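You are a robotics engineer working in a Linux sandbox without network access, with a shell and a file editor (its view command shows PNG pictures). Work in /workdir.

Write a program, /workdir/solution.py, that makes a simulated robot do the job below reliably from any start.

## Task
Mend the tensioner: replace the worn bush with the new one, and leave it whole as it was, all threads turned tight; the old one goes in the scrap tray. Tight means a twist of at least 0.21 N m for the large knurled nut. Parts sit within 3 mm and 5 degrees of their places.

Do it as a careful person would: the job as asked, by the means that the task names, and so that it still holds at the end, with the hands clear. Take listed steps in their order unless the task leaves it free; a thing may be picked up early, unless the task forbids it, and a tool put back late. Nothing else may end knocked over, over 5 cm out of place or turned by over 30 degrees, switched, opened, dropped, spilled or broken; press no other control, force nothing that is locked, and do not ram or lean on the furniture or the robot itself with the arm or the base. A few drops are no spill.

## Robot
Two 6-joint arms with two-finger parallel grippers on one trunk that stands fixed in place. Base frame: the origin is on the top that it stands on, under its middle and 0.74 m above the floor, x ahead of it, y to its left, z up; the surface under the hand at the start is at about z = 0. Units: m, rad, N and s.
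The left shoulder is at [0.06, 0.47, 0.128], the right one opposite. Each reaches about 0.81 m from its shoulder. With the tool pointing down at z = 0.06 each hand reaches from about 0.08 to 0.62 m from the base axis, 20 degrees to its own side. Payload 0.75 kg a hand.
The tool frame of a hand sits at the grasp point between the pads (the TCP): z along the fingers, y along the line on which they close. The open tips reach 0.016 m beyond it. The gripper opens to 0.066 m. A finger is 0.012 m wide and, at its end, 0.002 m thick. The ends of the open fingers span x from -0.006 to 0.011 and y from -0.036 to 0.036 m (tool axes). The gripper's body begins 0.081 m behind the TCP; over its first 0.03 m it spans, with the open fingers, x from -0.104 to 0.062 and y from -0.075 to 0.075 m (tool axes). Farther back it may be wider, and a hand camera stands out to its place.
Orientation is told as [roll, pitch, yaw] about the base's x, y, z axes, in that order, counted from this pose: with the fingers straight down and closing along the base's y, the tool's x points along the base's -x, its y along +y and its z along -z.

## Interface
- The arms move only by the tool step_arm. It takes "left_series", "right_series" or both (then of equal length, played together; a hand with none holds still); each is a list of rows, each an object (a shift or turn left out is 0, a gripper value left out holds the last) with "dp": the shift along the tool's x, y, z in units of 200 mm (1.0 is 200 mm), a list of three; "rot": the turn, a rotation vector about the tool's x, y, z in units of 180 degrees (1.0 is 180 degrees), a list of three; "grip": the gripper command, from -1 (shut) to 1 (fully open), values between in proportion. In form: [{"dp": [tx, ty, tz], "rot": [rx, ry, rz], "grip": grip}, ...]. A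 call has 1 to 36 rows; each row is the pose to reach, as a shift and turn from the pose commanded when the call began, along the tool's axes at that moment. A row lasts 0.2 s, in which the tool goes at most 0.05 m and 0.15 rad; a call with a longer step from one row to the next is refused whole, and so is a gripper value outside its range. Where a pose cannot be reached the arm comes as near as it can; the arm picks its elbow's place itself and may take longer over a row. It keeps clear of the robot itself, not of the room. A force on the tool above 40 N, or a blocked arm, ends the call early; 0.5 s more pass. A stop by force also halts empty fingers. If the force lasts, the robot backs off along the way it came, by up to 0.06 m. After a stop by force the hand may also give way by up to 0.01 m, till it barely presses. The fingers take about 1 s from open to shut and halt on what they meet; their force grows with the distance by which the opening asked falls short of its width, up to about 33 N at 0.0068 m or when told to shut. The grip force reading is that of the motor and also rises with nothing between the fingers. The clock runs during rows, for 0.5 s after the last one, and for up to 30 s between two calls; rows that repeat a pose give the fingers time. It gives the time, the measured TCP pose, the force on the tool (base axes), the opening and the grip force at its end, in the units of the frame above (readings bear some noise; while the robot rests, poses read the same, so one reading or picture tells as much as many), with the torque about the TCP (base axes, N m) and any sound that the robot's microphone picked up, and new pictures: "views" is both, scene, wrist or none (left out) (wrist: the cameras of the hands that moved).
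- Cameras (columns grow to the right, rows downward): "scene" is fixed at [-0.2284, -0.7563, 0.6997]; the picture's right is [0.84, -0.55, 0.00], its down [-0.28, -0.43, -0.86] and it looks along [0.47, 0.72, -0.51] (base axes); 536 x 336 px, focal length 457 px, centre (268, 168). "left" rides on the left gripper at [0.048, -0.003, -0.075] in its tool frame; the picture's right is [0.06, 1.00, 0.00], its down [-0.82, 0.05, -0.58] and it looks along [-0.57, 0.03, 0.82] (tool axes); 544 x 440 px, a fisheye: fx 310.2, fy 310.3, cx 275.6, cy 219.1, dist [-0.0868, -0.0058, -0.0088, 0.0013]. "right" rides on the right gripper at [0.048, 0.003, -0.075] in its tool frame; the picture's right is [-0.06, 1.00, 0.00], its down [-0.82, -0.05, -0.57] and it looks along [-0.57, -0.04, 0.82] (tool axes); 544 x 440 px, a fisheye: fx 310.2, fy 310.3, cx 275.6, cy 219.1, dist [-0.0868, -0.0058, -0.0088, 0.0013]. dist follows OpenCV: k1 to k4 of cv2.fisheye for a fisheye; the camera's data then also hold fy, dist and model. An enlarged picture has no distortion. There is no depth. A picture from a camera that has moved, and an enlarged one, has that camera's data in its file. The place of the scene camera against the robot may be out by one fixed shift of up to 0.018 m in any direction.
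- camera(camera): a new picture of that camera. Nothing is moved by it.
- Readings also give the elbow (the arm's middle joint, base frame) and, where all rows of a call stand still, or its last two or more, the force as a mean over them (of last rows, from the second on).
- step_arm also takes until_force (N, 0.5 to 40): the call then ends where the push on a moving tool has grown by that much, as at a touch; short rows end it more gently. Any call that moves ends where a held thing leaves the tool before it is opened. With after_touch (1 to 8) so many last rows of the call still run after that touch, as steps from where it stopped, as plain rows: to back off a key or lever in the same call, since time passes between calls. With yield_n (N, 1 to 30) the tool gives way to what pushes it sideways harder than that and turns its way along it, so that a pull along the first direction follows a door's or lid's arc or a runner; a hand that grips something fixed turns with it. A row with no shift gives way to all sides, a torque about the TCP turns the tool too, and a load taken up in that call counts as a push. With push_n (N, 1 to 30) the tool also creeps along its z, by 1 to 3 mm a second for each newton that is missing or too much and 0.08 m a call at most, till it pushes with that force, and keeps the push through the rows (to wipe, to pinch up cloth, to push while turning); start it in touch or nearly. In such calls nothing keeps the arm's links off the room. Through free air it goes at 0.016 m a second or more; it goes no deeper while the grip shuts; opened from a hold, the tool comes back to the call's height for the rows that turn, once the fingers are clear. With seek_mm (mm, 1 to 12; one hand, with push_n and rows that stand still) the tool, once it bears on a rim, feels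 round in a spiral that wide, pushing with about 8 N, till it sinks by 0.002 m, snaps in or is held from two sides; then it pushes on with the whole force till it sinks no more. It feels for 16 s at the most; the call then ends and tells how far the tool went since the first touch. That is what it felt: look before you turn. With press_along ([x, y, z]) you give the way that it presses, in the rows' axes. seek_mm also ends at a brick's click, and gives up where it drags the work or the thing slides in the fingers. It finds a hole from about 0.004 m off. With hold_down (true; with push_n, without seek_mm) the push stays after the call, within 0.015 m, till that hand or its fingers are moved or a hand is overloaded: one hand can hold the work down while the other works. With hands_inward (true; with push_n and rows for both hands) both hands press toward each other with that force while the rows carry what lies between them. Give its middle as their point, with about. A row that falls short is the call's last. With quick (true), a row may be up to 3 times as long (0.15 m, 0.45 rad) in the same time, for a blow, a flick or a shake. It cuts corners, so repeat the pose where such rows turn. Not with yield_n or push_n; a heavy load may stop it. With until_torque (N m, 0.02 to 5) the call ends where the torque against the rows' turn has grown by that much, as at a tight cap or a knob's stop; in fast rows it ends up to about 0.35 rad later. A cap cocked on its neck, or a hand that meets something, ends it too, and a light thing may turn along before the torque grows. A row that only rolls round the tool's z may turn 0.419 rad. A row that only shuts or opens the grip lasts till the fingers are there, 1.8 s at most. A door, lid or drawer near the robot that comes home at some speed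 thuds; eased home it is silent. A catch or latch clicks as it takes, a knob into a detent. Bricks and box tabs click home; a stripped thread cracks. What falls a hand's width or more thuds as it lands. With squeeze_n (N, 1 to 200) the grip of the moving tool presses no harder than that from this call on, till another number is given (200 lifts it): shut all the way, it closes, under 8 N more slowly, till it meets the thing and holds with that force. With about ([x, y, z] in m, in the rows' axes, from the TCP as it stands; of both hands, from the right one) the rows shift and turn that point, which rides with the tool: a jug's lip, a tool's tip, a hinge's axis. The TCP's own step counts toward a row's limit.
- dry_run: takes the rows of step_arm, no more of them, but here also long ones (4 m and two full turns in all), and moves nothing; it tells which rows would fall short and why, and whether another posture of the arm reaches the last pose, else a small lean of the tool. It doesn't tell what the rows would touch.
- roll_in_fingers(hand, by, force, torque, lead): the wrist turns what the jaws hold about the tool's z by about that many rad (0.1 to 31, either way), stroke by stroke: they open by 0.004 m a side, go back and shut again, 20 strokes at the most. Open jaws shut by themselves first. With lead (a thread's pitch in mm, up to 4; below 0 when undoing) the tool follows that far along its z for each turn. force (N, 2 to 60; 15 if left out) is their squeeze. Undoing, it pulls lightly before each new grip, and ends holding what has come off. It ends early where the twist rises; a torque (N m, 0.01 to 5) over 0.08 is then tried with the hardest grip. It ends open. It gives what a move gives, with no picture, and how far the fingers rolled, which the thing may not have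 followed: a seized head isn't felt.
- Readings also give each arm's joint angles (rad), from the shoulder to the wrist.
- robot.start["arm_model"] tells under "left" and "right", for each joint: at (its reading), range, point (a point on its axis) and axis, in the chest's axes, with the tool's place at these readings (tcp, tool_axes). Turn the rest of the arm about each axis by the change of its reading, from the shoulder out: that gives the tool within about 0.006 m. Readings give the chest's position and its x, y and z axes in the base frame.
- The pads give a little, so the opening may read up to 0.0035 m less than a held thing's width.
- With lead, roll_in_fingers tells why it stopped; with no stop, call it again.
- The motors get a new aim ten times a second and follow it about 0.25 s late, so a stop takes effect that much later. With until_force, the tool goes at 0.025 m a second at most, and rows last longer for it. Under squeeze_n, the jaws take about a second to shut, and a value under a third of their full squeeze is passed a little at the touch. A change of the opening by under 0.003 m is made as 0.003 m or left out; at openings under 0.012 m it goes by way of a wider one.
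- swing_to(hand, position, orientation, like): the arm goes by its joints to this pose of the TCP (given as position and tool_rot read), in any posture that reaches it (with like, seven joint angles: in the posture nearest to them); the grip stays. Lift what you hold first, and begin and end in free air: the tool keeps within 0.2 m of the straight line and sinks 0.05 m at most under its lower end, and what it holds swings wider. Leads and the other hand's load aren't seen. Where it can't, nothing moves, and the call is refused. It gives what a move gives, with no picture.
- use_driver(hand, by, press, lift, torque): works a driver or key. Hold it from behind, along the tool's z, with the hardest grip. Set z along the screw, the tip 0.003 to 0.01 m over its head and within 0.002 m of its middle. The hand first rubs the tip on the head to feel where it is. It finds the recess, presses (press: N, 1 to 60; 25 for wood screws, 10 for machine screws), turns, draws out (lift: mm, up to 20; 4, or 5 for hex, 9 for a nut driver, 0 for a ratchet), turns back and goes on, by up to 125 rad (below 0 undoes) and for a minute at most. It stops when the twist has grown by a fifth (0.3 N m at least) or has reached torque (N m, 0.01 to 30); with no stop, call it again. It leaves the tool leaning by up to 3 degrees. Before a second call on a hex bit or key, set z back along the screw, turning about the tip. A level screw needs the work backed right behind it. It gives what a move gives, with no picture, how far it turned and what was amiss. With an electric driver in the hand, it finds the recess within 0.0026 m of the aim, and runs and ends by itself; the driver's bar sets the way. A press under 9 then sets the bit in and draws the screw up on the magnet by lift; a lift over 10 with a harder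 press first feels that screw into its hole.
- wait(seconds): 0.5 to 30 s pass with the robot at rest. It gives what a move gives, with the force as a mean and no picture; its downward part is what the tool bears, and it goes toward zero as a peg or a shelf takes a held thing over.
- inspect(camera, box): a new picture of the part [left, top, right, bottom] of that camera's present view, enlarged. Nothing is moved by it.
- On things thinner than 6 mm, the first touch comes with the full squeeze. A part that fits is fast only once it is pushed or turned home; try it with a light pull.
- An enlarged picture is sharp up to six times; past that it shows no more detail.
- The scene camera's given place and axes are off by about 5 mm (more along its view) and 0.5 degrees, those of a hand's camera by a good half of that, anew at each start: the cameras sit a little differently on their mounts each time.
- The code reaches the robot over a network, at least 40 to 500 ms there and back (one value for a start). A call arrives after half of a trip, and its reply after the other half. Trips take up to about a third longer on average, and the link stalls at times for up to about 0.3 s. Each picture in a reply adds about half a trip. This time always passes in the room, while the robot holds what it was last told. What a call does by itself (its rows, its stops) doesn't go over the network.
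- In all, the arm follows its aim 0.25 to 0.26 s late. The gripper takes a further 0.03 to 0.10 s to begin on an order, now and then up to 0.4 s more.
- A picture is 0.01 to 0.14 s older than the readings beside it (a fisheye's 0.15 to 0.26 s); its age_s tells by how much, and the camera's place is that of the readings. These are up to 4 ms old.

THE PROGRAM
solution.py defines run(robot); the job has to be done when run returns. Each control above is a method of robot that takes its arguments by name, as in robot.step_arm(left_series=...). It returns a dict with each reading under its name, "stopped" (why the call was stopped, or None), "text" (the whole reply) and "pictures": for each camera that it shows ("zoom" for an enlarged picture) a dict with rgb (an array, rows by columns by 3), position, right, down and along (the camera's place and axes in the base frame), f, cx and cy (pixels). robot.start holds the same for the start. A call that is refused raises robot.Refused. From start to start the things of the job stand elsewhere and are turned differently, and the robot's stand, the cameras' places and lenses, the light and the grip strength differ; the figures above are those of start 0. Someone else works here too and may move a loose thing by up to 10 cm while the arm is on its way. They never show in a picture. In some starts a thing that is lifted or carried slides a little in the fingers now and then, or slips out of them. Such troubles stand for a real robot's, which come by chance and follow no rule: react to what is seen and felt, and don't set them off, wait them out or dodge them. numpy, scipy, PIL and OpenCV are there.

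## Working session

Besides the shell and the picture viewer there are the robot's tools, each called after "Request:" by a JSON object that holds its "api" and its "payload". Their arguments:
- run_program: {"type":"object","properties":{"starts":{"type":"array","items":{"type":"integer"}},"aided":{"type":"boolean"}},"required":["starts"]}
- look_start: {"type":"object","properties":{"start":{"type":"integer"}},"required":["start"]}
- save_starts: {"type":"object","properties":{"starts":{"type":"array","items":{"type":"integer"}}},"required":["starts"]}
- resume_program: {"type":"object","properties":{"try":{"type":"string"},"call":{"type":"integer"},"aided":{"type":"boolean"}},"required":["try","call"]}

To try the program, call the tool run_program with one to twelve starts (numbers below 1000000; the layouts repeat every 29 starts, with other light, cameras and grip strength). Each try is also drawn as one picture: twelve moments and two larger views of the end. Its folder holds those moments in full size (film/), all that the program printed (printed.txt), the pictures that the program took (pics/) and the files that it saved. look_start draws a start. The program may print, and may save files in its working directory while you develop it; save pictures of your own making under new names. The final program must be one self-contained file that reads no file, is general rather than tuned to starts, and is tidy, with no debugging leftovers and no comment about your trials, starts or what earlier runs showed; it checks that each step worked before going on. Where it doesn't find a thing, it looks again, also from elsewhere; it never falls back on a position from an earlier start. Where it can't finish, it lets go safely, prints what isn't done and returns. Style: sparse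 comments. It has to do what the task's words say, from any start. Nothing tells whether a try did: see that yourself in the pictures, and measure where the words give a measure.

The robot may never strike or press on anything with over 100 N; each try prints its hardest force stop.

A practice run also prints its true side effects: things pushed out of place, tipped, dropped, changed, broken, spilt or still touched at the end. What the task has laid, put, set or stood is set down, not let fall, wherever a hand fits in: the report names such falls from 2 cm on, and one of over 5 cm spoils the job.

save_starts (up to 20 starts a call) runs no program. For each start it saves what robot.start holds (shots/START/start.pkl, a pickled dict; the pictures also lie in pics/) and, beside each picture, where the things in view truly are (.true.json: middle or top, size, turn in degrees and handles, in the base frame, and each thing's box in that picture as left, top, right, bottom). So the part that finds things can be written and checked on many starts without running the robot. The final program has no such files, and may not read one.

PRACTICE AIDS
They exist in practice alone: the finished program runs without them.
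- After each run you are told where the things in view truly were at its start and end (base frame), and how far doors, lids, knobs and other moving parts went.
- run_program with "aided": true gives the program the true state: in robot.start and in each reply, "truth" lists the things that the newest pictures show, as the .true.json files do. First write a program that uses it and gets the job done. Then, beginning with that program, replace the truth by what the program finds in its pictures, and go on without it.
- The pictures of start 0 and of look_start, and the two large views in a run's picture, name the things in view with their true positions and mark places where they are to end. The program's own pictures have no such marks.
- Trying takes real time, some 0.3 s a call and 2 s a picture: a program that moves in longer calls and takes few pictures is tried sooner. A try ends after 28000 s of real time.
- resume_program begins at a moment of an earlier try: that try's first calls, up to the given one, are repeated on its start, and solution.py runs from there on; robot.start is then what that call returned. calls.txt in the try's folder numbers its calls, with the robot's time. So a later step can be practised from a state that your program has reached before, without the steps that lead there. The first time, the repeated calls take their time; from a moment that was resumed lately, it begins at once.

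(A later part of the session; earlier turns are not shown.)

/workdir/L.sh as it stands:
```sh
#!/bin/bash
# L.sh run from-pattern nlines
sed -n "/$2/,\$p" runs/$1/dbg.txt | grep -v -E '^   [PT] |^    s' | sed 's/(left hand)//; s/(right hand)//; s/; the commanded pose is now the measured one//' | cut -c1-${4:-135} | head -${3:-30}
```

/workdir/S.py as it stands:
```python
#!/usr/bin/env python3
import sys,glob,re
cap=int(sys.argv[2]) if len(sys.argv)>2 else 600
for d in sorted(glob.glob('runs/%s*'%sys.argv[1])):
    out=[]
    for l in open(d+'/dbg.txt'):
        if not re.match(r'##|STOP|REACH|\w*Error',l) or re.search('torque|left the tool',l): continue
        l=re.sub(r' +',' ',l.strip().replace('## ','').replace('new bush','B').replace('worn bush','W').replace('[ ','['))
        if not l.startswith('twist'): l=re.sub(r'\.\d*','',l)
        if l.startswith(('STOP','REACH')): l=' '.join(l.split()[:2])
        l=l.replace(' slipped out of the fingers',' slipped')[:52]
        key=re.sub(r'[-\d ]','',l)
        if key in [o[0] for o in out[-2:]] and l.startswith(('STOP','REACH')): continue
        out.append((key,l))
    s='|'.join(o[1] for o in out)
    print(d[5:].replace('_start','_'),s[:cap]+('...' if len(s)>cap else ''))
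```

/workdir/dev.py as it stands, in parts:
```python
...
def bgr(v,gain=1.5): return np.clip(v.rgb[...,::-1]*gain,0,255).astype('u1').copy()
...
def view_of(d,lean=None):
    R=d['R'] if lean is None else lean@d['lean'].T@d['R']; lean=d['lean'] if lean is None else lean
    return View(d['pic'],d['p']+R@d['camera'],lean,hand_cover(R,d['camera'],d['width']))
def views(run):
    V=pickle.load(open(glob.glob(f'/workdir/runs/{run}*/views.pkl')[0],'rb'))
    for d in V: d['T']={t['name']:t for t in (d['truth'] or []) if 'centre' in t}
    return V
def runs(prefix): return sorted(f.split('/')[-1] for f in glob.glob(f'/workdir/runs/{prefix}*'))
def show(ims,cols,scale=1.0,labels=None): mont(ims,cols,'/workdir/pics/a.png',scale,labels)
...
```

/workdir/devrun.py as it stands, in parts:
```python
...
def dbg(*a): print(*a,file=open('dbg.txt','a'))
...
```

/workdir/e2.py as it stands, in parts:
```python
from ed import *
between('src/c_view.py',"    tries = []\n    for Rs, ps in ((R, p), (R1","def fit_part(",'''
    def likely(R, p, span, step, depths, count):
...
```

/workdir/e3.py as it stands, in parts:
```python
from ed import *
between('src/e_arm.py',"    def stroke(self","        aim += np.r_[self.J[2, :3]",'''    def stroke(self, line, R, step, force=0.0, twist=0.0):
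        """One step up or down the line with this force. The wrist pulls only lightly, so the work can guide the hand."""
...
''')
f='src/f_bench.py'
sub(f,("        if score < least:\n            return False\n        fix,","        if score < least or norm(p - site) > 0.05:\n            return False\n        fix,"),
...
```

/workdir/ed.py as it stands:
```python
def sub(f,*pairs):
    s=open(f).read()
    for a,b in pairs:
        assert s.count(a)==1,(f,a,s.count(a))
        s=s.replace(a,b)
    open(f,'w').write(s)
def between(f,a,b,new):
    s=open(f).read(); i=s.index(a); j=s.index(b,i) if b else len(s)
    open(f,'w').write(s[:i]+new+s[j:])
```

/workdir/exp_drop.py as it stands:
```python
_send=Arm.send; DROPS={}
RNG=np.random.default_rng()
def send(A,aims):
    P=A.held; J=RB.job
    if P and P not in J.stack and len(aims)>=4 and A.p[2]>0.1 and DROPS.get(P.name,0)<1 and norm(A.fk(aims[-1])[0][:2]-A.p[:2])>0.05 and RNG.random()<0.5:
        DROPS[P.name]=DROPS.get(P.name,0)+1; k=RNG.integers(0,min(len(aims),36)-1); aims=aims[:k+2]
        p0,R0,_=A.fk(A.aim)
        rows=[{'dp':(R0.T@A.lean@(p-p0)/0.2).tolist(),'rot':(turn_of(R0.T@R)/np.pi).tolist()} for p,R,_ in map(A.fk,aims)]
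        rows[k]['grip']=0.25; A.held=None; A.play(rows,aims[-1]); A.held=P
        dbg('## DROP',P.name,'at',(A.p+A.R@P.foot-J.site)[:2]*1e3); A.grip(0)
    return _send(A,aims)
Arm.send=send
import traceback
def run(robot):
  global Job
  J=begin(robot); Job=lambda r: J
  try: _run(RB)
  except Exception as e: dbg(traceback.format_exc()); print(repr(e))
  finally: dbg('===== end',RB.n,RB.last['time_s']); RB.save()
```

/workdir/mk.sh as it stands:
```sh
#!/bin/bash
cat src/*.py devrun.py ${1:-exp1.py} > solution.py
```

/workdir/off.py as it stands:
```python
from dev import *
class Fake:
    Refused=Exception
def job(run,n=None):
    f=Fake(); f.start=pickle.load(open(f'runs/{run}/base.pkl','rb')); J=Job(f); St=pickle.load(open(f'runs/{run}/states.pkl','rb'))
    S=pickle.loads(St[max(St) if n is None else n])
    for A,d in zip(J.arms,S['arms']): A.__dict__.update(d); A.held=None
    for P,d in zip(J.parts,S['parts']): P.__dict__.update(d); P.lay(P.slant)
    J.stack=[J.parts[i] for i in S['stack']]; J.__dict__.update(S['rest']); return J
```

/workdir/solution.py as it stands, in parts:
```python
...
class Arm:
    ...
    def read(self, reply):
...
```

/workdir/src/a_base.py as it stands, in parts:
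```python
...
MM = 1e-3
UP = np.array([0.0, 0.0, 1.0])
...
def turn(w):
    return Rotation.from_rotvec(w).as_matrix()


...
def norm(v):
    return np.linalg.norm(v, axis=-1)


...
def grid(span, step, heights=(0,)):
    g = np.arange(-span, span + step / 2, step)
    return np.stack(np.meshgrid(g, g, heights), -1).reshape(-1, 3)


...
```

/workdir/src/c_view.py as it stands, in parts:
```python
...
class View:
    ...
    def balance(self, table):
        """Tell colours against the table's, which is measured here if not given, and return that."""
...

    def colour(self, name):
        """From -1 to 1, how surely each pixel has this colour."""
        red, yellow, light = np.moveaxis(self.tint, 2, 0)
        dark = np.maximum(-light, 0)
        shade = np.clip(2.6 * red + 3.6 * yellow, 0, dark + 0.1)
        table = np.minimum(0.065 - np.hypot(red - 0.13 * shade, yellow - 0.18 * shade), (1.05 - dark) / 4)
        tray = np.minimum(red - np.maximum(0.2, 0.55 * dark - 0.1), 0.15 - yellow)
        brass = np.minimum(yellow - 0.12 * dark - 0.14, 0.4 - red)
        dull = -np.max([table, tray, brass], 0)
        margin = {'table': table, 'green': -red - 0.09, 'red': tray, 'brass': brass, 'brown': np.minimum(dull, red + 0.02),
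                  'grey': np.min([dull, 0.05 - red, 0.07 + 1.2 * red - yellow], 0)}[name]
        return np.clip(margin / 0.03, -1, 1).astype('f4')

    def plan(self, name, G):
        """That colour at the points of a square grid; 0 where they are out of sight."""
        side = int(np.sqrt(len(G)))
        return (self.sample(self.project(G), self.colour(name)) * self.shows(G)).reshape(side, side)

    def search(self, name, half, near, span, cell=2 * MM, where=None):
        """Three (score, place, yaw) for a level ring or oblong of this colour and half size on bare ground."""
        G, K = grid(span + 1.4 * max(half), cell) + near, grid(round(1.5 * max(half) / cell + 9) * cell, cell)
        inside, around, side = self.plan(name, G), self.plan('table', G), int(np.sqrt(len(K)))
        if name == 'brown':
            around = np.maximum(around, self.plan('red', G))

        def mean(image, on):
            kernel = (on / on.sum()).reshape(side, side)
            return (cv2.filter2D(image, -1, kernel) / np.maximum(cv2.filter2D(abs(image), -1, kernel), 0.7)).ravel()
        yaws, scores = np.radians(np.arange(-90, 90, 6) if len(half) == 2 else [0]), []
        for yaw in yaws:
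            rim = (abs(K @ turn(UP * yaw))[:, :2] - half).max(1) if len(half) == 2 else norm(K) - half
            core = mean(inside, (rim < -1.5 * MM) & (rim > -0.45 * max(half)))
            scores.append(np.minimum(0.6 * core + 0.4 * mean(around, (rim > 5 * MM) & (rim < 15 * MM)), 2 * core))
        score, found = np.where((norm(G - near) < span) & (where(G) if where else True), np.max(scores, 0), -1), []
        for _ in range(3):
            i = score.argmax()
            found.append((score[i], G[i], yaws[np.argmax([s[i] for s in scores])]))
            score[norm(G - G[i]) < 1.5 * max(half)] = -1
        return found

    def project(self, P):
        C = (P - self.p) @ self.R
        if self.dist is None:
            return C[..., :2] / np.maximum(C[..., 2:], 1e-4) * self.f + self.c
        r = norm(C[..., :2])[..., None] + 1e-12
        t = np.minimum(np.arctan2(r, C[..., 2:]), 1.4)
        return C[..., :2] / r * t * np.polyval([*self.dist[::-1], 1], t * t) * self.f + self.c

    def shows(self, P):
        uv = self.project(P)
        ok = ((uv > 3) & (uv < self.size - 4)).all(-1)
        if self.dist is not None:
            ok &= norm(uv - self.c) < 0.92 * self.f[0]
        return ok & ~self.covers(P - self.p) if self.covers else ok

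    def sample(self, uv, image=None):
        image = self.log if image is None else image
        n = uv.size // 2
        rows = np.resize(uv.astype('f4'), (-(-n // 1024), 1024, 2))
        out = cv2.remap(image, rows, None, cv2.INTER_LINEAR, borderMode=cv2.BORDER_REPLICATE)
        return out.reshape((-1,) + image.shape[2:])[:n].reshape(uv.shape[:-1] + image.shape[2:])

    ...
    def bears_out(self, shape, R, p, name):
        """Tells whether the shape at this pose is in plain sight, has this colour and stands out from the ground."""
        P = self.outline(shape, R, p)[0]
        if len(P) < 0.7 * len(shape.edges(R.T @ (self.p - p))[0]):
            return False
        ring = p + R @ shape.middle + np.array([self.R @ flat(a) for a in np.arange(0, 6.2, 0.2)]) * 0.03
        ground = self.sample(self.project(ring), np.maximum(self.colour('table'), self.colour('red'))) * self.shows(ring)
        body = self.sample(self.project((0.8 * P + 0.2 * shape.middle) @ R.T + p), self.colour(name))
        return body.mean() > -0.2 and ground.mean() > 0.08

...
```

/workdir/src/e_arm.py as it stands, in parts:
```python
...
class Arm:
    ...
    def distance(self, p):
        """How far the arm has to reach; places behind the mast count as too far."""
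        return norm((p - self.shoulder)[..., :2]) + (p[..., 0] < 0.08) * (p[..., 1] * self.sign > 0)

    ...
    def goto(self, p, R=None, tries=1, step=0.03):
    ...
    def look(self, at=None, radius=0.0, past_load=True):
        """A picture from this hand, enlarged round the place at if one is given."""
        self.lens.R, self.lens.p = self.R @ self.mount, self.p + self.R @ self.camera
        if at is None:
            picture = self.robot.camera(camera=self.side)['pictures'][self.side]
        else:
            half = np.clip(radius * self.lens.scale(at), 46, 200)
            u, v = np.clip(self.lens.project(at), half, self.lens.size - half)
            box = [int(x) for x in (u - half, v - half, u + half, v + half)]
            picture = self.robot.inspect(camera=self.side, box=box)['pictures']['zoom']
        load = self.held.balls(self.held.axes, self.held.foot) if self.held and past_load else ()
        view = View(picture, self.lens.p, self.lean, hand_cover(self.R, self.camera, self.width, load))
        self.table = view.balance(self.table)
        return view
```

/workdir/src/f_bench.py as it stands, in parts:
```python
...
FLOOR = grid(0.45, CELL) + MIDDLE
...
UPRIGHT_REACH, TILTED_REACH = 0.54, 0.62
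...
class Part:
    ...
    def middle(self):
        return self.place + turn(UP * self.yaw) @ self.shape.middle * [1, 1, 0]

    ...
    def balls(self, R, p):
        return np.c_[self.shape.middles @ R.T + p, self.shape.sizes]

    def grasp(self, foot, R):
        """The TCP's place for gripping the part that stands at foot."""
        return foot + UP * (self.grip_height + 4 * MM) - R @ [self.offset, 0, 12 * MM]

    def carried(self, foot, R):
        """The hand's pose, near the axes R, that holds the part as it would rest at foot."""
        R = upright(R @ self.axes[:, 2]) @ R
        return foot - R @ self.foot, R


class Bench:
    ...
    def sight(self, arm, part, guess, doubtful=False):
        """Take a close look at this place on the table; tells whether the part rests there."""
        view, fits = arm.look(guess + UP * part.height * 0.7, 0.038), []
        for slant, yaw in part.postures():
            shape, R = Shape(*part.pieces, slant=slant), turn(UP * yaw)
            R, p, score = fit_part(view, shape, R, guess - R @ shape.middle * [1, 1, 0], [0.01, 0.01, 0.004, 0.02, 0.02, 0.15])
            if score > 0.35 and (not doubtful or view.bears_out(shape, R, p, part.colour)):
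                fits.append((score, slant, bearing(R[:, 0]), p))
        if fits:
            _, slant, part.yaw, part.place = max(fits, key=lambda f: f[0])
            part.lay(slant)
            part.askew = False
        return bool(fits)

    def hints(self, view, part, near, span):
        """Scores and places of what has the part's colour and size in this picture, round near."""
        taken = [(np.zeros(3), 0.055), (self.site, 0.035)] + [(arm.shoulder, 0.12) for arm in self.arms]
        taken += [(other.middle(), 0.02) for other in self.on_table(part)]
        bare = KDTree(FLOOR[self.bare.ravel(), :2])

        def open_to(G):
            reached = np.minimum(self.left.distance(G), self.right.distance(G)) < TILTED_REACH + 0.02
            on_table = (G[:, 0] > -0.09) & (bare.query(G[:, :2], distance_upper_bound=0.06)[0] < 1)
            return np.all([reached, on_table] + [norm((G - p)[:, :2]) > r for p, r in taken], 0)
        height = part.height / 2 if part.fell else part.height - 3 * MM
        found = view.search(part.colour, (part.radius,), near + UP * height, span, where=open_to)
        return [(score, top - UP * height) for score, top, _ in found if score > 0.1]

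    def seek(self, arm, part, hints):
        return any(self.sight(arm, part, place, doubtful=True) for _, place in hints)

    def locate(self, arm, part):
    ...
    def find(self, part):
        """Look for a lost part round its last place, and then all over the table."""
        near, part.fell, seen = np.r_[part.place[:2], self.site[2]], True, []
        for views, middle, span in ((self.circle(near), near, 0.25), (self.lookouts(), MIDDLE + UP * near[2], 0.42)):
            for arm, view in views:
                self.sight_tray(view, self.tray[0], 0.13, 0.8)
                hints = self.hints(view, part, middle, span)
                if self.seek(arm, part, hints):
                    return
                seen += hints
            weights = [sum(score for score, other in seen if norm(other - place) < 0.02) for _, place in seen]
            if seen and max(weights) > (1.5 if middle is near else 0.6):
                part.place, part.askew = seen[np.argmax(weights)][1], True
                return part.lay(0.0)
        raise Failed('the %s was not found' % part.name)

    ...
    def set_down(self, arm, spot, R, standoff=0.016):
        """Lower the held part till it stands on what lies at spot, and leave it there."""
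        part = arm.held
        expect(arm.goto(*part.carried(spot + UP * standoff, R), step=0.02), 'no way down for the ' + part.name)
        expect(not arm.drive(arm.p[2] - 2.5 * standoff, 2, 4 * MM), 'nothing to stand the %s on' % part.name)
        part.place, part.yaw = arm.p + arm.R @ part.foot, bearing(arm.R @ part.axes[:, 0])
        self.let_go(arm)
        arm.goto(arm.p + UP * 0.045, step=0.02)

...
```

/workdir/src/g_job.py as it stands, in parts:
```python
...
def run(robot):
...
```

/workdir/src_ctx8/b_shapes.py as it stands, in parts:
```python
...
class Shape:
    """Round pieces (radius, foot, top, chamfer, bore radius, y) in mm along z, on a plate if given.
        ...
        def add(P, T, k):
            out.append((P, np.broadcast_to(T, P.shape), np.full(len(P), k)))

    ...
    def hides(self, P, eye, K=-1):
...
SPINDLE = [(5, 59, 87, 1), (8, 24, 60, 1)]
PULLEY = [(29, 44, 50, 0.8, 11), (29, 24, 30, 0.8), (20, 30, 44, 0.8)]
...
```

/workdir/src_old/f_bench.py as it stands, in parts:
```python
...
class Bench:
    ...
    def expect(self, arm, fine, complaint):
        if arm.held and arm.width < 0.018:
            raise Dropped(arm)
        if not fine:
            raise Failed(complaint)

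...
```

View /workdir/runs/050_start2094/film.png

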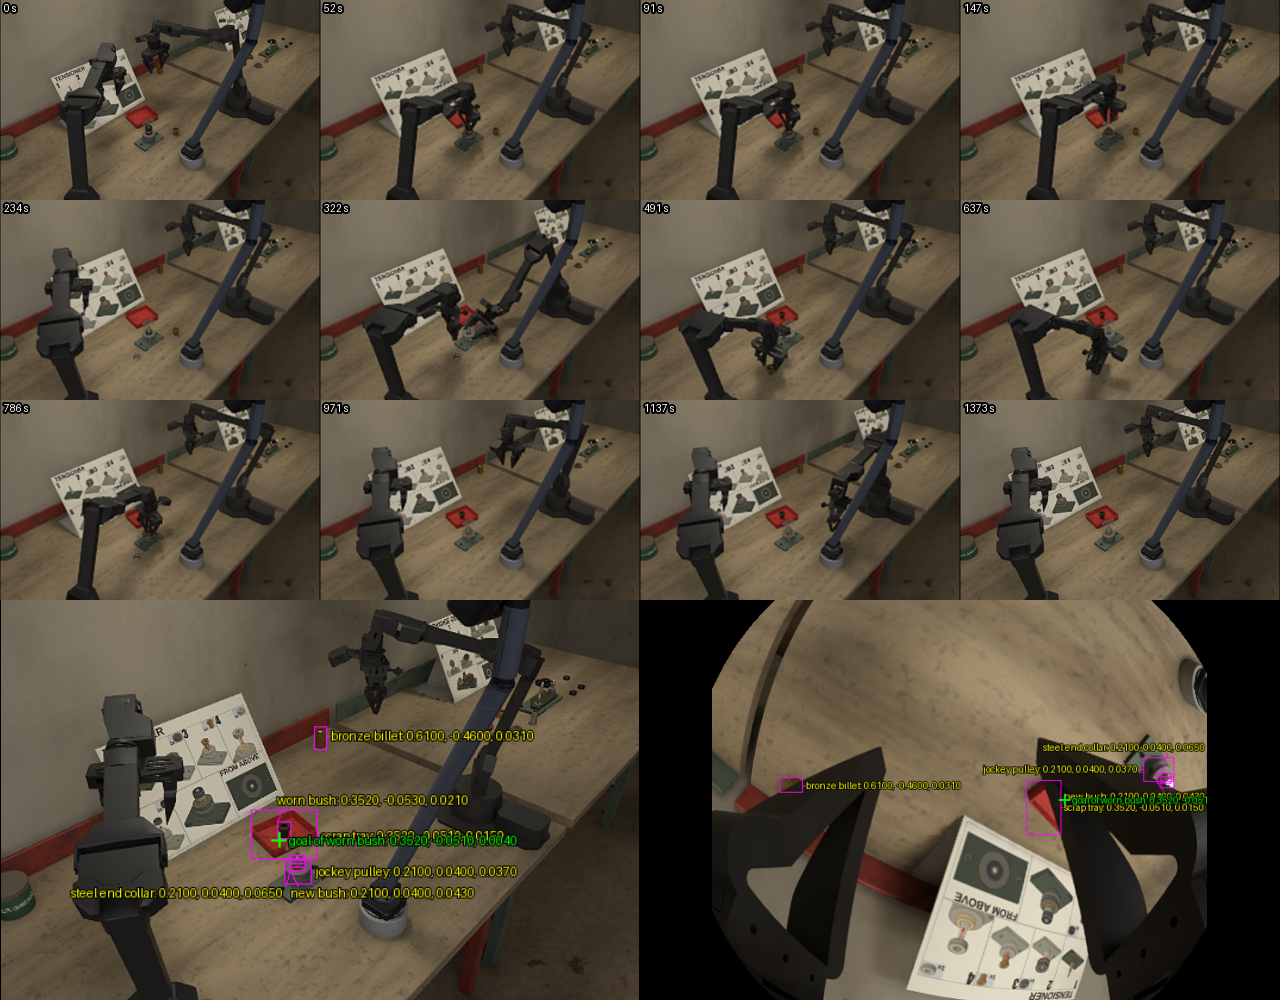

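```bash
cd /workdir && python3 - <<'E'
from ed import *
between('src/c_view.py','    def colour(self, name):','    def project(self, P):','''    def colour(self, name):
        """From -1 to 1, how surely each pixel has this colour. Ground is the table, the tray or the plate."""
        red, yellow, light = np.moveaxis(self.tint, 2, 0)
        dark = np.maximum(-light, 0)
        shade = np.clip(2.6 * red + 3.6 * yellow, 0, dark + 0.1)
        table = np.minimum(0.065 - np.hypot(red - 0.13 * shade, yellow - 0.18 * shade), (1.05 - dark) / 4)
        tray = np.minimum(red - np.maximum(0.2, 0.55 * dark - 0.1), 0.15 - yellow)
        brass = np.minimum(yellow - 0.12 * dark - 0.14, 0.4 - red)
        green = -red - 0.09
        ground = np.max([table, tray, np.minimum(green, yellow - 1.2 * red - 0.07)], 0)
        dull = -np.maximum(ground, brass)
        margin = {'table': table, 'ground': ground, 'green': green, 'red': tray, 'brass': brass,
                  'brown': np.minimum(dull, red + 0.02), 'grey': np.minimum(dull, 0.05 - red)}[name]
        return np.clip(margin / 0.03, -1, 1).astype('f4')

    def plan(self, name, G):
        """That colour at the points of a square grid; 0 where they are out of sight."""
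        side = int(np.sqrt(len(G)))
        return (self.sample(self.project(G), self.colour(name)) * self.shows(G)).reshape(side, side)

    def search(self, name, half, near, span, cell=2 * MM, where=None, any_shape=False):
        """Three (score, place, yaw) for a level ring or oblong of this colour and half size on open ground."""
        G, K = grid(span + 1.4 * max(half), cell) + near, grid(round(1.5 * max(half) / cell + 9) * cell, cell)
        inside, side = self.plan(name, G), int(np.sqrt(len(K)))
        around = self.plan('ground' if any_shape or name == 'brown' else 'table', G)

        def mean(image, on, least=0.7):
            kernel = (on / on.sum()).reshape(side, side)
            return (cv2.filter2D(image, -1, kernel) / np.maximum(cv2.filter2D(abs(image), -1, kernel), least)).ravel()
        yaws, scores = np.radians(np.arange(-90, 90, 6) if len(half) == 2 else [0]), []
        for yaw in yaws:
            rim = (abs(K @ turn(UP * yaw))[:, :2] - half).max(1) if len(half) == 2 else norm(K) - half
            if any_shape:
                core = mean(np.maximum(inside, 0), rim < 0, 1)
                scores.append(0.2 * core + 0.8 * np.minimum(3 * core - 0.1, mean(around, abs(rim - 0.014) < 0.005)))
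            else:
                core = mean(inside, (rim < -1.5 * MM) & (rim > -0.45 * max(half)))
                scores.append(np.minimum(0.6 * core + 0.4 * mean(around, abs(rim - 0.01) < 0.005), 2 * core))
        score, found = np.where((norm(G - near) < span) & (where(G) if where else True), np.max(scores, 0), -1), []
        for _ in range(3):
            i = score.argmax()
            found.append((score[i], G[i], yaws[np.argmax([s[i] for s in scores])]))
            score[norm(G - G[i]) < 1.5 * max(half)] = -1
        return found

''')
sub('src/c_view.py',("self.sample(self.project(ring), np.maximum(self.colour('table'), self.colour('red'))) * self.shows(ring)","self.sample(self.project(ring), self.colour('ground')) * self.shows(ring)"),("ground.mean() > 0.08","ground.mean() > 0.2"))
between('src/f_bench.py','    def hints(self','    def seek(self','''    def hints(self, view, part, near, span):
        """Scores and places of what has the part's colour and size in this picture, round near."""
        taken = [(np.zeros(3), 0.055), (self.site, 0.035)] + [(arm.shoulder, 0.12) for arm in self.arms]
        taken += [(other.middle(), 0.035 if other.fell and other.colour == part.colour else 0.02)
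                  for other in self.on_table(part)]
        bare = KDTree(FLOOR[self.bare.ravel(), :2])

        def open_to(G):
            reached = np.minimum(self.left.distance(G), self.right.distance(G)) < TILTED_REACH + 0.02
            on_table = (G[:, 0] > -0.09) & (bare.query(G[:, :2], distance_upper_bound=0.06)[0] < 1)
            shown = ~Shape(*SPINDLE, *PULLEY).hides(G - self.site, view.p - self.site)
            return np.all([reached, on_table, shown] + [norm((G - p)[:, :2]) > r for p, r in taken], 0)
        height = 0.012 if part.fell else part.height - 3 * MM
        found = view.search(part.colour, (part.radius,), near + UP * height, span, where=open_to, any_shape=part.fell)
        return [(score, top - UP * height) for score, top, _ in found if score > 0.2]

''')
E
cat > t18.py <<'E'
from off import *
import re
from multiprocessing import Pool
TRUE={('050_start2088','collar'):(157,221),('050_start2094','nut'):None,('050_start2102','nut'):(-10,-350),('049_start2059','nut'):None}
def episodes(run):
    H=[]; seen=set()
    for l in open(f'runs/{run}/dbg.txt'):
        m=re.match(r'  hints v(\d+) (.*)',l)
        if m: H.append((int(m[1]),m[2]))
        if re.match('## (FAILED|no pick)|=====',l): H=[]
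        m=re.match(r'## found ([a-z ]+) \[ *(\S+) +(\S+) .*\] (\S+)',l)
        if m:
            key=(run,m[1]); p=TRUE.get(key,(float(m[2]),float(m[3])))
            if key not in seen or key not in TRUE: yield m[1],p,H[:8],float(m[4])
            seen.add(key); H=[]
def do(run):
    out=[]; V=views(run); table=view_of(V[0]).balance(None); St=sorted(pickle.load(open(f'runs/{run}/states.pkl','rb')))
    for name,p,H,slant in episodes(run):
        row=[]
        for i,old in H:
            d=V[i]; J=job(run,max(n for n in St if n<=d['n'])); P=[x for x in J.parts if x.name==name][0]; P.fell=True
            v=view_of(d); v.balance(table); near=np.r_[np.array(p)*MM,J.site[2]] if p else J.site
            h=J.hints(v,P,near,0.25)
            row.append(','.join('%s%d'%('*' if p and norm((q-near)[:2])<0.022 else '',s*100) for s,q in h) or '-')
        out.append('%s %s %.0f: %s'%(run[-4:],name[:4],slant,' | '.join(row)))
    return out
if __name__=='__main__':
    with Pool(6) as pool:
        for o in pool.map(do,runs('050')+runs('045')+['043_start2040']):
            for l in o: print(l)
E
python3 t18.py 2>&1 | cut -c1-140 | head -60
```

```text
2088 nut 90: 36,31,26 | *91,36,31
2088 worn 78: *87,49,29
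2088 new  180: *98,*58,*45
2088 coll 90: *78,48,44 | *85,39,36 | *67,66,46 | *74,51,44 | *61,43,40
2091 nut 90: *97,47,38
2091 coll 0: *59,54,52
2091 worn 78: *93,54,*45
2091 worn 78: 83,50,42 | 79,53,48 | *98,58,*44 | *94,53,*31
2091 new  180: *55 | *96,45,28
2091 coll 0: 74,*65,48 | 76,*66,55 | *65,59,51
2091 coll 0: *100,52,*52
2092 new  180: *96,*66,43
2092 worn 180: *91,45,43
2092 new  78: *92,40,*36
2092 nut 0: 63,57,50 | *99,54,50
2094 nut 90: 49,36,35 | 75,52,45 | 53,39,35
2094 coll 0: *99,70,60
2094 worn 0: *91,28,*28
2094 new  180: *95,34,23
2099 worn 78: *93,*56,36
2099 worn 0: *91,39,*31
2099 new  180: *91,*32,30
2102 nut 90: 27
2108 coll 0: *88,60,60
2108 worn 78: *63,*41,30
2108 worn 78: 69,46,28 | 72,42,40 | *98,56,*48 | *85 | *88,21 | *88,30 | *97,59,36
2108 new  78: *75,35,32
2109 worn 180: - | *92,53,50
2109 new  180: *68,60
2109 nut 0: *99,59,*53
2112 worn 78: *93,30,*26
2112 new  78: *97,60,*39
2114 worn 180: *91,37,26
2114 new  78: *89,*27,20
2030 new  0: - | *97,*36,36
2047 coll 0: *99,61,55 | *100,63,58 | *98,63,56
2052 nut 0: *99,55,44
2083 coll 0: 76,45,45 | *98,92,68
2040 new  0: *99,*52,38
2040 new  78: - | *84,35,*27
2040 new  78: - | *47 | *95,49,*34
2040 coll 0: *100,74,*44 | *99,54,*48 | *98,61,54
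```

```bash
cd /workdir && grep -H -E 'sight v.*(nut|collar) True.*slant 90' runs/050_*/dbg.txt runs/044*/dbg.txt | sed -E 's/runs.0.._start//; s/.dbg.txt: *sight//; s/True//; s/\.[0-9]+ / /g; s/ +/ /g' | awk '{print $1,$2,$3,$4,$5,$6,$NF}' | awk '!s[$1 substr($4,1,3) substr($5,1,2)]++' | head -24 | paste - - ; ./L.sh 050_start2091 'found nut' 3000 | grep -E 'sight v.* nut|## .*nut|close nut' | head -8 | cut -c1-120;  ./L.sh 050_start2091 'found collar . 98' 3000 | grep -E 'sight v.*True|##|close |hints| set' | head -24 | cut -c1-120
```

```text
2088 v15 nut [ 65 320 0.70	2088 v146 collar [ 55 344 0.36
2088 v152 collar [292 281 0.48] 0.54	2088 v159 collar [ 53 343 0.45
2088 v164 collar [287 282 0.48] 0.51	2091 v11 nut [ 87 138 0.56
2091 v121 nut [ 90 143 0.58	2091 v122 nut [ 91 137 0.55
2094 v19 nut [173 9 0.12] 0.38	2094 v108 nut [248 58 -1.21] 0.38
2094 v141 nut [205 111 -1.21] 0.37	2094 v164 nut [-88 -48 -1.21] 0.36
2102 v18 nut [383 287 -1.16] 0.67	2102 v92 nut [ -10 -352 0.46
2102 v95 nut [ -22 -366 0.60	2102 v119 nut [ 0 -365 0.64
2102 v120 nut [ -9 -369 0.58	2102 v151 nut [ 1 -364 0.65
2102 v239 nut [ -8 -371 0.60	1006 v29 nut [ 81 239 0.70
1006 v30 nut [ 82 239 0.69	
## found nut [ 90.31 143.77   0.53] 90.0 
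  sight v121 nut True [ 90.31 143.77   0.88] [ 0.84 -6.39  0.99] slant 90 yaw 67 0.58
  sight v122 nut True [ 91.15 137.38   1.87] [0.02 1.28 0.04] slant 90 yaw 68 0.55
  sight v123 nut True [ 91.17 138.66   1.91] [-0.36 -0.07 -0.21] slant 90 yaw 68 0.56
 close nut True l #696 t896 p[ 90.6 136.9  29.1] w31.2 F[0.5 1.  0.8] T[-0.12  0.05  0.03]
  sight v127 nut True [120.23 183.44   0.35] [-1.56  5.74  1.03]  0.61
  sight v128 nut True [118.67 189.18   0.88] [ 4.36  9.57 -3.88]  0.61
  sight v129 nut True [123.03 198.76  -2.99] [-0.25  1.37 -1.68]  0.58
## found collar [ 98.28 161.3   -0.61] 0.0 
## dislodged collar [ 98.28 161.3   -0.61] 0.0 
## no pick collar
  hints v103 [('0.73', array([ 99., 162.])), ('0.11', array([111., 142.]))]
  hints v104 [('0.72', array([100., 161.])), ('0.11', array([110., 139.]))]
 set [0.09 0.24 0.  ] l #610 t801 p[ 85.6 233.7  63.2] w47.9 F[ 0.4 -1.1 -5.4] T[-0.27  0.03  0.05]
  sight v106 collar True [ 85.09 237.19  -1.96] [-1.55 -0.15  1.42] slant 0 yaw -84 0.54
## dislodged collar [ 83.54 237.05  -0.54] 0.0 
## no pick collar
  sight v107 collar True [ 83.54 237.05   0.3 ] [-2.63  0.21 -1.86] slant 0 yaw -84 0.41
  sight v108 collar True [ 80.92 237.26  -1.56] [ 2.51 -0.19  0.64] slant 0 yaw -84 0.51
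  sight v109 collar True [ 83.43 237.07  -0.92] [ 0.99 -0.13  1.29] slant 0 yaw -84 0.57
 close collar True l #622 t814 p[ 84.2 235.7  17. ] w28.9 F[0.9 0.2 5.3] T[ 0.2  -0.17 -0.05]
## FAILED 625 the collar slipped out of the fingers
  hints v111 [('1.00', array([ 85., 235.])), ('0.27', array([ 89., 123.])), ('0.25', array([135.,  21.]))]
  sight v112 collar True [ 85.13 235.28   0.3 ] [-1.35 -1.33 -7.99] slant 0 yaw -84 0.45
## found collar [ 83.78 233.95  -7.69] 0.0 
  sight v113 collar True [ 83.78 233.95   0.3 ] [ 1.66  1.09 -2.01] slant 0 yaw -84 0.41
  sight v114 collar True [ 85.44 235.04  -1.71] [ 2.13 -0.3   0.74] slant 0 yaw -84 0.51
  sight v115 collar True [ 87.57 234.74  -0.97] [ 1.21 -0.25  1.47] slant 0 yaw -84 0.56
 close collar True l #640 t835 p[ 88.9 232.5  18.1] w28.9 F[ 0.3 -2.3  8.2] T[0.36 0.15 0.03]
  sight v121 nut True [ 90.31 143.77   0.88] [ 0.84 -6.39  0.99] slant 90 yaw 67 0.58
  sight v122 nut True [ 91.15 137.38   1.87] [0.02 1.28 0.04] slant 90 yaw 68 0.55
  sight v123 nut True [ 91.17 138.66   1.91] [-0.36 -0.07 -0.21] slant 90 yaw 68 0.56
```

```bash
cd /workdir && ./L.sh 050_start2112 'found new bush' 3000 | grep -E 'sight v.*True|##|close | set|REACH|goto False|parked' | head -22 | cut -c1-130; grep -B6 'no way down' runs/050_start2091/dbg.txt | cut -c1-130;  grep -B4 'no way down' runs/050_start2112/dbg.txt | cut -c1-130
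```

```text
## found new bush [ 82.16 -25.04   1.36] 78.0 
REACH 464  row 2 (row 2: the arm would meet the robot's body; short by 0.003 m and 0.0 rad)
## FAILED 491 no free place for the new bush
## FAILED 503 no free place for the new bush
## FAILED 515 no free place for the new bush
## FAILED 527 no free place for the new bush
## FAILED 539 no free place for the new bush
 set [ 0.38 -0.45 -0.  ] r #557 t695 p[ 384.  -447.7   71.3] w48.1 F[ 0.9 -0.8 -5.7] T[ 0.08 -0.27 -0.08]
  sight v93 new bush True [ 382.25 -448.51   -2.05] [ 6.3  -2.09  3.87] slant 78 yaw 19 0.38
  sight v94 new bush True [ 381.04 -453.2    -0.07] [10.89  4.32  1.09] slant 78 yaw 20 0.43
  sight v95 new bush True [ 384.45 -451.57    1.02] [ 3.97  1.11 -0.17] slant 78 yaw 19 0.45
  sight v96 new bush True [ 380.92 -453.09    0.85] [5.96 1.91 0.61] slant 78 yaw 19 0.42
 close new bush True r #569 t711 p[ 388.7 -449.6   27.1] w30.9 F[-4.2  1.1  4.8] T[ 0.07 -0.27 -0.05]
 set [ 0.27 -0.39 -0.  ] r #584 t728 p[ 271.8 -386.1   71.2] w47.9 F[ 0.1  0.7 -6.8] T[ 0.12 -0.23  0.  ]
  sight v100 new bush True [ 271.49 -397.88   -0.09] [1.5  7.95 2.  ]  0.52
 parked to tip
  sight v101 new bush True [ 272.78 -397.87   -0.07] [-4.51  6.98 -1.63]  0.57
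  sight v102 new bush True [ 268.06 -398.84   -1.7 ] [-1.3   6.51 -0.46]  0.62
  sight v103 new bush True [ 266.47 -400.27   -2.16] [-0.15  7.47  0.31]  0.62
 close new bush True r #596 t739 p[ 266.6 -383.9   18.4] w31.1 F[-0.1 -0.7  1.8] T[0.22 0.   0.01]
 set [ 0.27 -0.39 -0.  ] r #613 t759 p[ 264.7 -393.9   89.7] w48.1 F[ 0.4  1.4 -6.9] T[-0.08 -0.12 -0.17]
## stand_up new bush [ 266.42 -391.69    3.77] 0.0 88
 goto True [-1.83 -0.32  1.15] r #433 t597 p[ 264.5 -356.7   69.3] w31.2 F[ 0.7 -0.2 -6.8] T[ 0.12 -0.21 -0.04]
   P v81 0.55 d [0.58 0.2  0.26] [0.25 0.01 0.  ]
  held [ 9.54  0.2  43.71] [-0.18 12.2   0.02] []
   P v83 0.60 d [ 1.12 -0.25 -1.1 ] [-0.16 -1.49 -0.  ]
  held [ 8.68 -0.05 45.02] [-0.02 10.71  0.01] []
 goto False [ 1.99 -2.47 -8.22] r #440 t606 p[177.   92.7  54.6] w31.2 F[ 4.1 16.8 -2.6] T[-0.26 -0.01  0.  ]
## FAILED 440 no way down for the new bush
  held [ 6.95 -0.2  39.43] [ 0.2   8.99 -0.01] []
   P v111 0.56 d [ 0.01 -0.25 -0.05] [-0.16  0.08  0.  ]
  held [ 6.95 -0.45 39.48] [ 0.36  9.07 -0.02] []
 goto False [ 1.6  -2.41 -6.7 ] r #631 t784 p[146.4  88.2  49.3] w31.1 F[ 1.4  8.2 -4.7] T[ 0.19 -0.13  0.02]
## FAILED 631 no way down for the new bush
```

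```bash
cd /workdir && python3 - <<'E'
from off import *
run='050_start2112'; V=views(run); table=view_of(V[0]).balance(None)
ims=[]
idx=[i for i,d in enumerate(V) if 470<d['n']<545 and d['held']]; print(idx)
tr=[view_of(d).balance(None) for d in V[:3]]; print(tr)
J=job(run,491); print(J.right.table,J.left.table)
for i in idx[1:14:4]:
    d=V[i]; v=view_of(d); v.balance(J.right.table); im=bgr(v,1.3); m=v.colour('table')<0; im2=im.copy(); im2[m]=im2[m]*0.5+np.array([0,0,120]); ims+= [cv2.resize(im2,(326,264))]; print(d['n'],d['p'],d['side'])
show(ims,4,1.0)
E
./L.sh 050_start2091 'stand_up new bush . *270' 40 | grep -v -E 'sight|held' | head -8
```

```text
[72, 73, 74, 75, 76, 77, 78, 79, 80, 81, 82, 83, 84, 85, 86, 87, 88, 89, 90, 91, 92]
[array([0.15, 0.21, 4.99], dtype=float32), array([0.16, 0.23, 4.95], dtype=float32), array([0.09, 0.18, 5.17], dtype=float32)]
[0.09 0.18 5.17] [0.15 0.21 4.99]
485 [-0.01 -0.15  0.13] right
497 [ 0.19 -0.    0.13] right
509 [0.25 0.03 0.13] right
521 [ 0.23 -0.25  0.13] right
## stand_up new bush [ 270.35 -360.13    2.95] 0.0 95
 goto True [ 0.06  0.14 -3.21] r #425 t587 p[ 265.  -354.7   92.6] w54.0 F[1.8 0.2 3.5] T[-0.07  0.21  0.02]
 close new bush True r #432 t596 p[ 266.3 -356.4   48.1] w31.2 F[ 3.4  0.5 -0.1] T[ 0.02  0.04 -0.05]
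 goto True [-1.83 -0.32  1.15] r #433 t597 p[ 264.5 -356.7   69.3] w31.2 F[ 0.7 -0.2 -6.8] T[ 0.12 -0.21 -0.04]
 goto False [ 1.99 -2.47 -8.22] r #440 t606 p[177.   92.7  54.6] w31.2 F[ 4.1 16.8 -2.6] T[-0.26 -0.01  0.  ]
## FAILED 440 no way down for the new bush
 goto True [-0.43  1.22 -1.87] r #441 t608 p[176.6  93.9 143.1] w31.2 F[ -3.1 -13.7  -5. ] T[ 0.2  -0.11 -0.02]
 goto True [-0.14  0.86  4.19] r #445 t612 p[219.9  31.   67.1] w31.2 F[0.4 1.3 3.1] T[-0.22  0.06 -0.01]
```

View /workdir/pics/a.png

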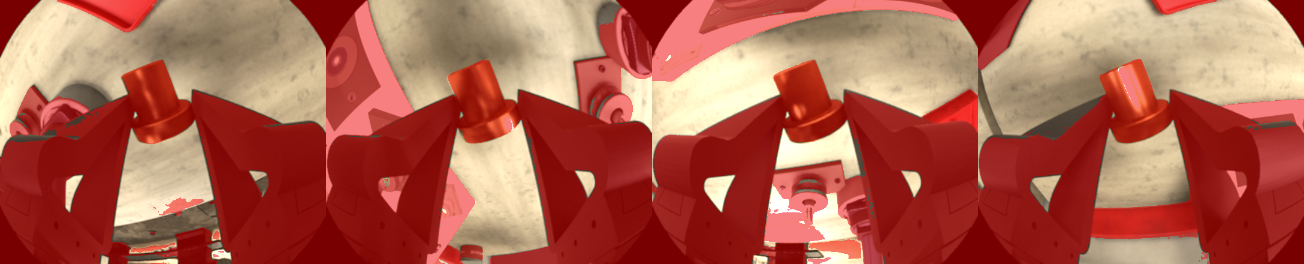

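```bash
cd /workdir && python3 - <<'E'
from ed import *
sub('src/e_arm.py',("""        load = self.held.balls(self.held.axes, self.held.foot) if self.held and past_load else ()
""","""        load = self.held.bulk() if self.held and past_load else ()
"""))
sub('src/f_bench.py',("""    def grasp(self, foot, R):
""","""    def bulk(self):
        \"\"\"Balls that enclose the part in the hand, in the tool frame.\"\"\"
        return self.balls(self.axes, self.foot) + [0, 0, 0, 0.012 if self.fell else 0.007 if self.slant else 0]

    def grasp(self, foot, R):
"""),
("""            if score > 0.35 and (not doubtful or view.bears_out(shape, R, p, part.colour)):
""","""            least = 0.53 if doubtful and slant == np.pi / 2 else 0.35
            if score > least and (not doubtful or view.bears_out(shape, R, p, part.colour)):
"""),
("for score, top, _ in found if score > 0.2]","for score, top, _ in found if score > (0.4 if part.fell else 0.1)]"),
("""            weights = [sum(score for score, other in seen if norm(other - place) < 0.02) for _, place in seen]
            if seen and max(weights) > (1.5 if middle is near else 0.6):
""","""            weights = [sum(score - 0.55 for score, other in seen if norm(other - place) < 0.015) for _, place in seen]
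            if seen and max(weights) > (0.5 if middle is near else 0.3):
"""),
("""        expect(arm.goto(*part.carried(spot + UP * standoff, R), step=0.02), 'no way down for the ' + part.name)
""","""        p, R = part.carried(spot + UP * standoff, R)
        expect(arm.goto(p, R, step=0.02) or norm(arm.p - p) < 0.012, 'no way down for the ' + part.name)
"""))
E
./L.sh 050_start2091 'found worn bush . *71' 3000 | grep -E 'sight v.*True|##|close |hints| set' | head -14 | cut -c1-120;./L.sh 050_start2108 'found worn bush . *35' 3000 | grep -E 'sight v.*True|##|close |hints| set' | head -24 | cut -c1-120; ./S.py 050_start2091 1500 | cut -c600-; ./L.sh 050_start2114 'fit_nut' 12
```

```text
## found worn bush [  71.38 -104.27    3.49] 78.0 
  hints v29 [('0.90', array([ 72., -97.]))]
  hints v30 [('0.88', array([ 76., -94.]))]
 set [ 0.12 -0.12  0.  ] r #243 t359 p[ 118.  -115.1   71.2] w47.9 F[-0.2  0.5 -4.6] T[ 0.26 -0.1   0.05]
  hints v34 [('0.96', array([ 123., -122.]))]
  hints v36 [('0.88', array([ 119., -124.]))]
  sight v37 worn bush True [ 119.06 -124.      0.95] [-5.18 -1.22  1.57] slant 78 yaw -154 0.58
## found worn bush [ 113.88 -125.21    2.52] 78.0 
## dislodged worn bush [ 113.88 -125.21    2.52] 78.0 
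## no pick worn bush
  sight v38 worn bush True [ 121.02 -121.73    0.95] [-11.01  -2.5    1.93] slant 78 yaw -154 0.62
  sight v39 worn bush True [ 117.17 -120.78    2.88] [-5.27 -4.99 -0.63] slant 78 yaw -155 0.64
  sight v40 worn bush True [ 119.08 -122.35    2.25] [-5.44 -2.7  -0.25] slant 78 yaw -155 0.65
 close worn bush True r #260 t383 p[ 115.5 -123.6   26.2] w31.2 F[-0.4  0.7  6.9] T[-0.26  0.08 -0.03]
## found worn bush [ 35.77 174.48  -1.37] 78.0 
  hints v38 [('0.67', array([ 39., 181.]))]
  hints v39 [('0.73', array([ 39., 181.]))]
 set [ 0.2   0.28 -0.  ] l #310 t482 p[191.9 268.2  63.8] w47.7 F[ 1.  -1.3 -6.8] T[-0.27 -0.15  0.  ]
  hints v42 [('0.97', array([194., 275.]))]
  hints v44 [('0.23', array([200., 277.]))]
  hints v46 [('0.57', array([194., 271.]))]
  hints v48 [('0.64', array([192., 279.]))]
  hints v50 [('0.91', array([192., 271.]))]
  sight v51 worn bush True [192.32 270.81  -0.99] [-3.8  -3.17  2.07] slant 78 yaw -142 0.40
## found worn bush [188.52 267.64   1.08] 78.0 
## dislodged worn bush [188.52 267.64   1.08] 78.0 
## no pick worn bush
## stand_up worn bush [188.52 267.64   1.08] 78.0 -142
  sight v52 worn bush True [194.77 272.55  -0.99] [-6.9  -4.07  0.32] slant 78 yaw -145 0.52
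  sight v53 worn bush True [194.39 273.03  -0.67] [-7.43 -5.65  0.19] slant 78 yaw -146 0.49
  sight v54 worn bush True [193.52 271.87  -0.48] [-6.83 -5.05  0.11] slant 78 yaw -146 0.58
 close worn bush True l #337 t538 p[184.7 263.5  27.6] w31.0 F[ 0.8 -0.1  0.5] T[-0.08 -0.11 -0.07]
 set [ 0.01  0.26 -0.  ] l #354 t562 p[  6.  255.2  70.1] w48.0 F[-0.2 -0.9 -6.5] T[-0.24  0.06 -0.03]
  sight v58 worn bush True [ 17.17 258.6   -3.3 ] [-3.32 -2.5   2.91]  0.52
  sight v59 worn bush True [ 21.66 257.58  -0.99] [-5.61 -7.39  3.73]  0.52
  sight v60 worn bush True [ 23.85 251.69   2.74] [-9.52 -0.63  0.02]  0.55
  sight v61 worn bush True [ 22.14 252.54   2.76] [-8.9  -0.65 -0.29]  0.60
 close worn bush True l #367 t579 p[  4.1 251.   23.4] w31.0 F[-2.7 -4.7 -0.3] T[-0.15  0.14 -0.13]
ped|found collar [83 233 -7] 0|stand_up nut [120 200 7] 0 -168|twist 0.41
===== fit_nut call 636 t 860.6
  sweep 5.4
  sight v110 nut False [129.01 225.44  -2.72]   0.02
  hints v111 [('1.00', array([ 41., 227.]))]
  sight v112 nut True [ 40.61 227.04  -2.72] [0.21 2.67 3.13]  0.52
## no pick nut
  sight v113 nut False [ 40.82 229.71  -2.72]   0.14
  hints v114 [('1.00', array([ 44., 241.]))]
  sight v115 nut True [ 44.42 241.31  -2.72] [-0.49  3.19  3.5 ]  0.64
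 goto True [ 2.19 -0.56 -1.24] l #647 t870 p[ 46.1 243.4  67. ] w53.8 F[ 0.1 -0.2  3.6] T[ 0.24 -0.07 -0.07]
  sight v116 nut True [ 43.92 244.5    0.78] [ 0.55 -0.3  -0.02]  0.52
  sight v117 nut True [ 44.47 244.2    0.76] [-0.31  0.56 -0.66]  0.50
```

```bash
cd /workdir && ./mk.sh exp_drop.py && python3 -c "import ast;ast.parse(open('solution.py').read())"
```

```text
(no output)
```

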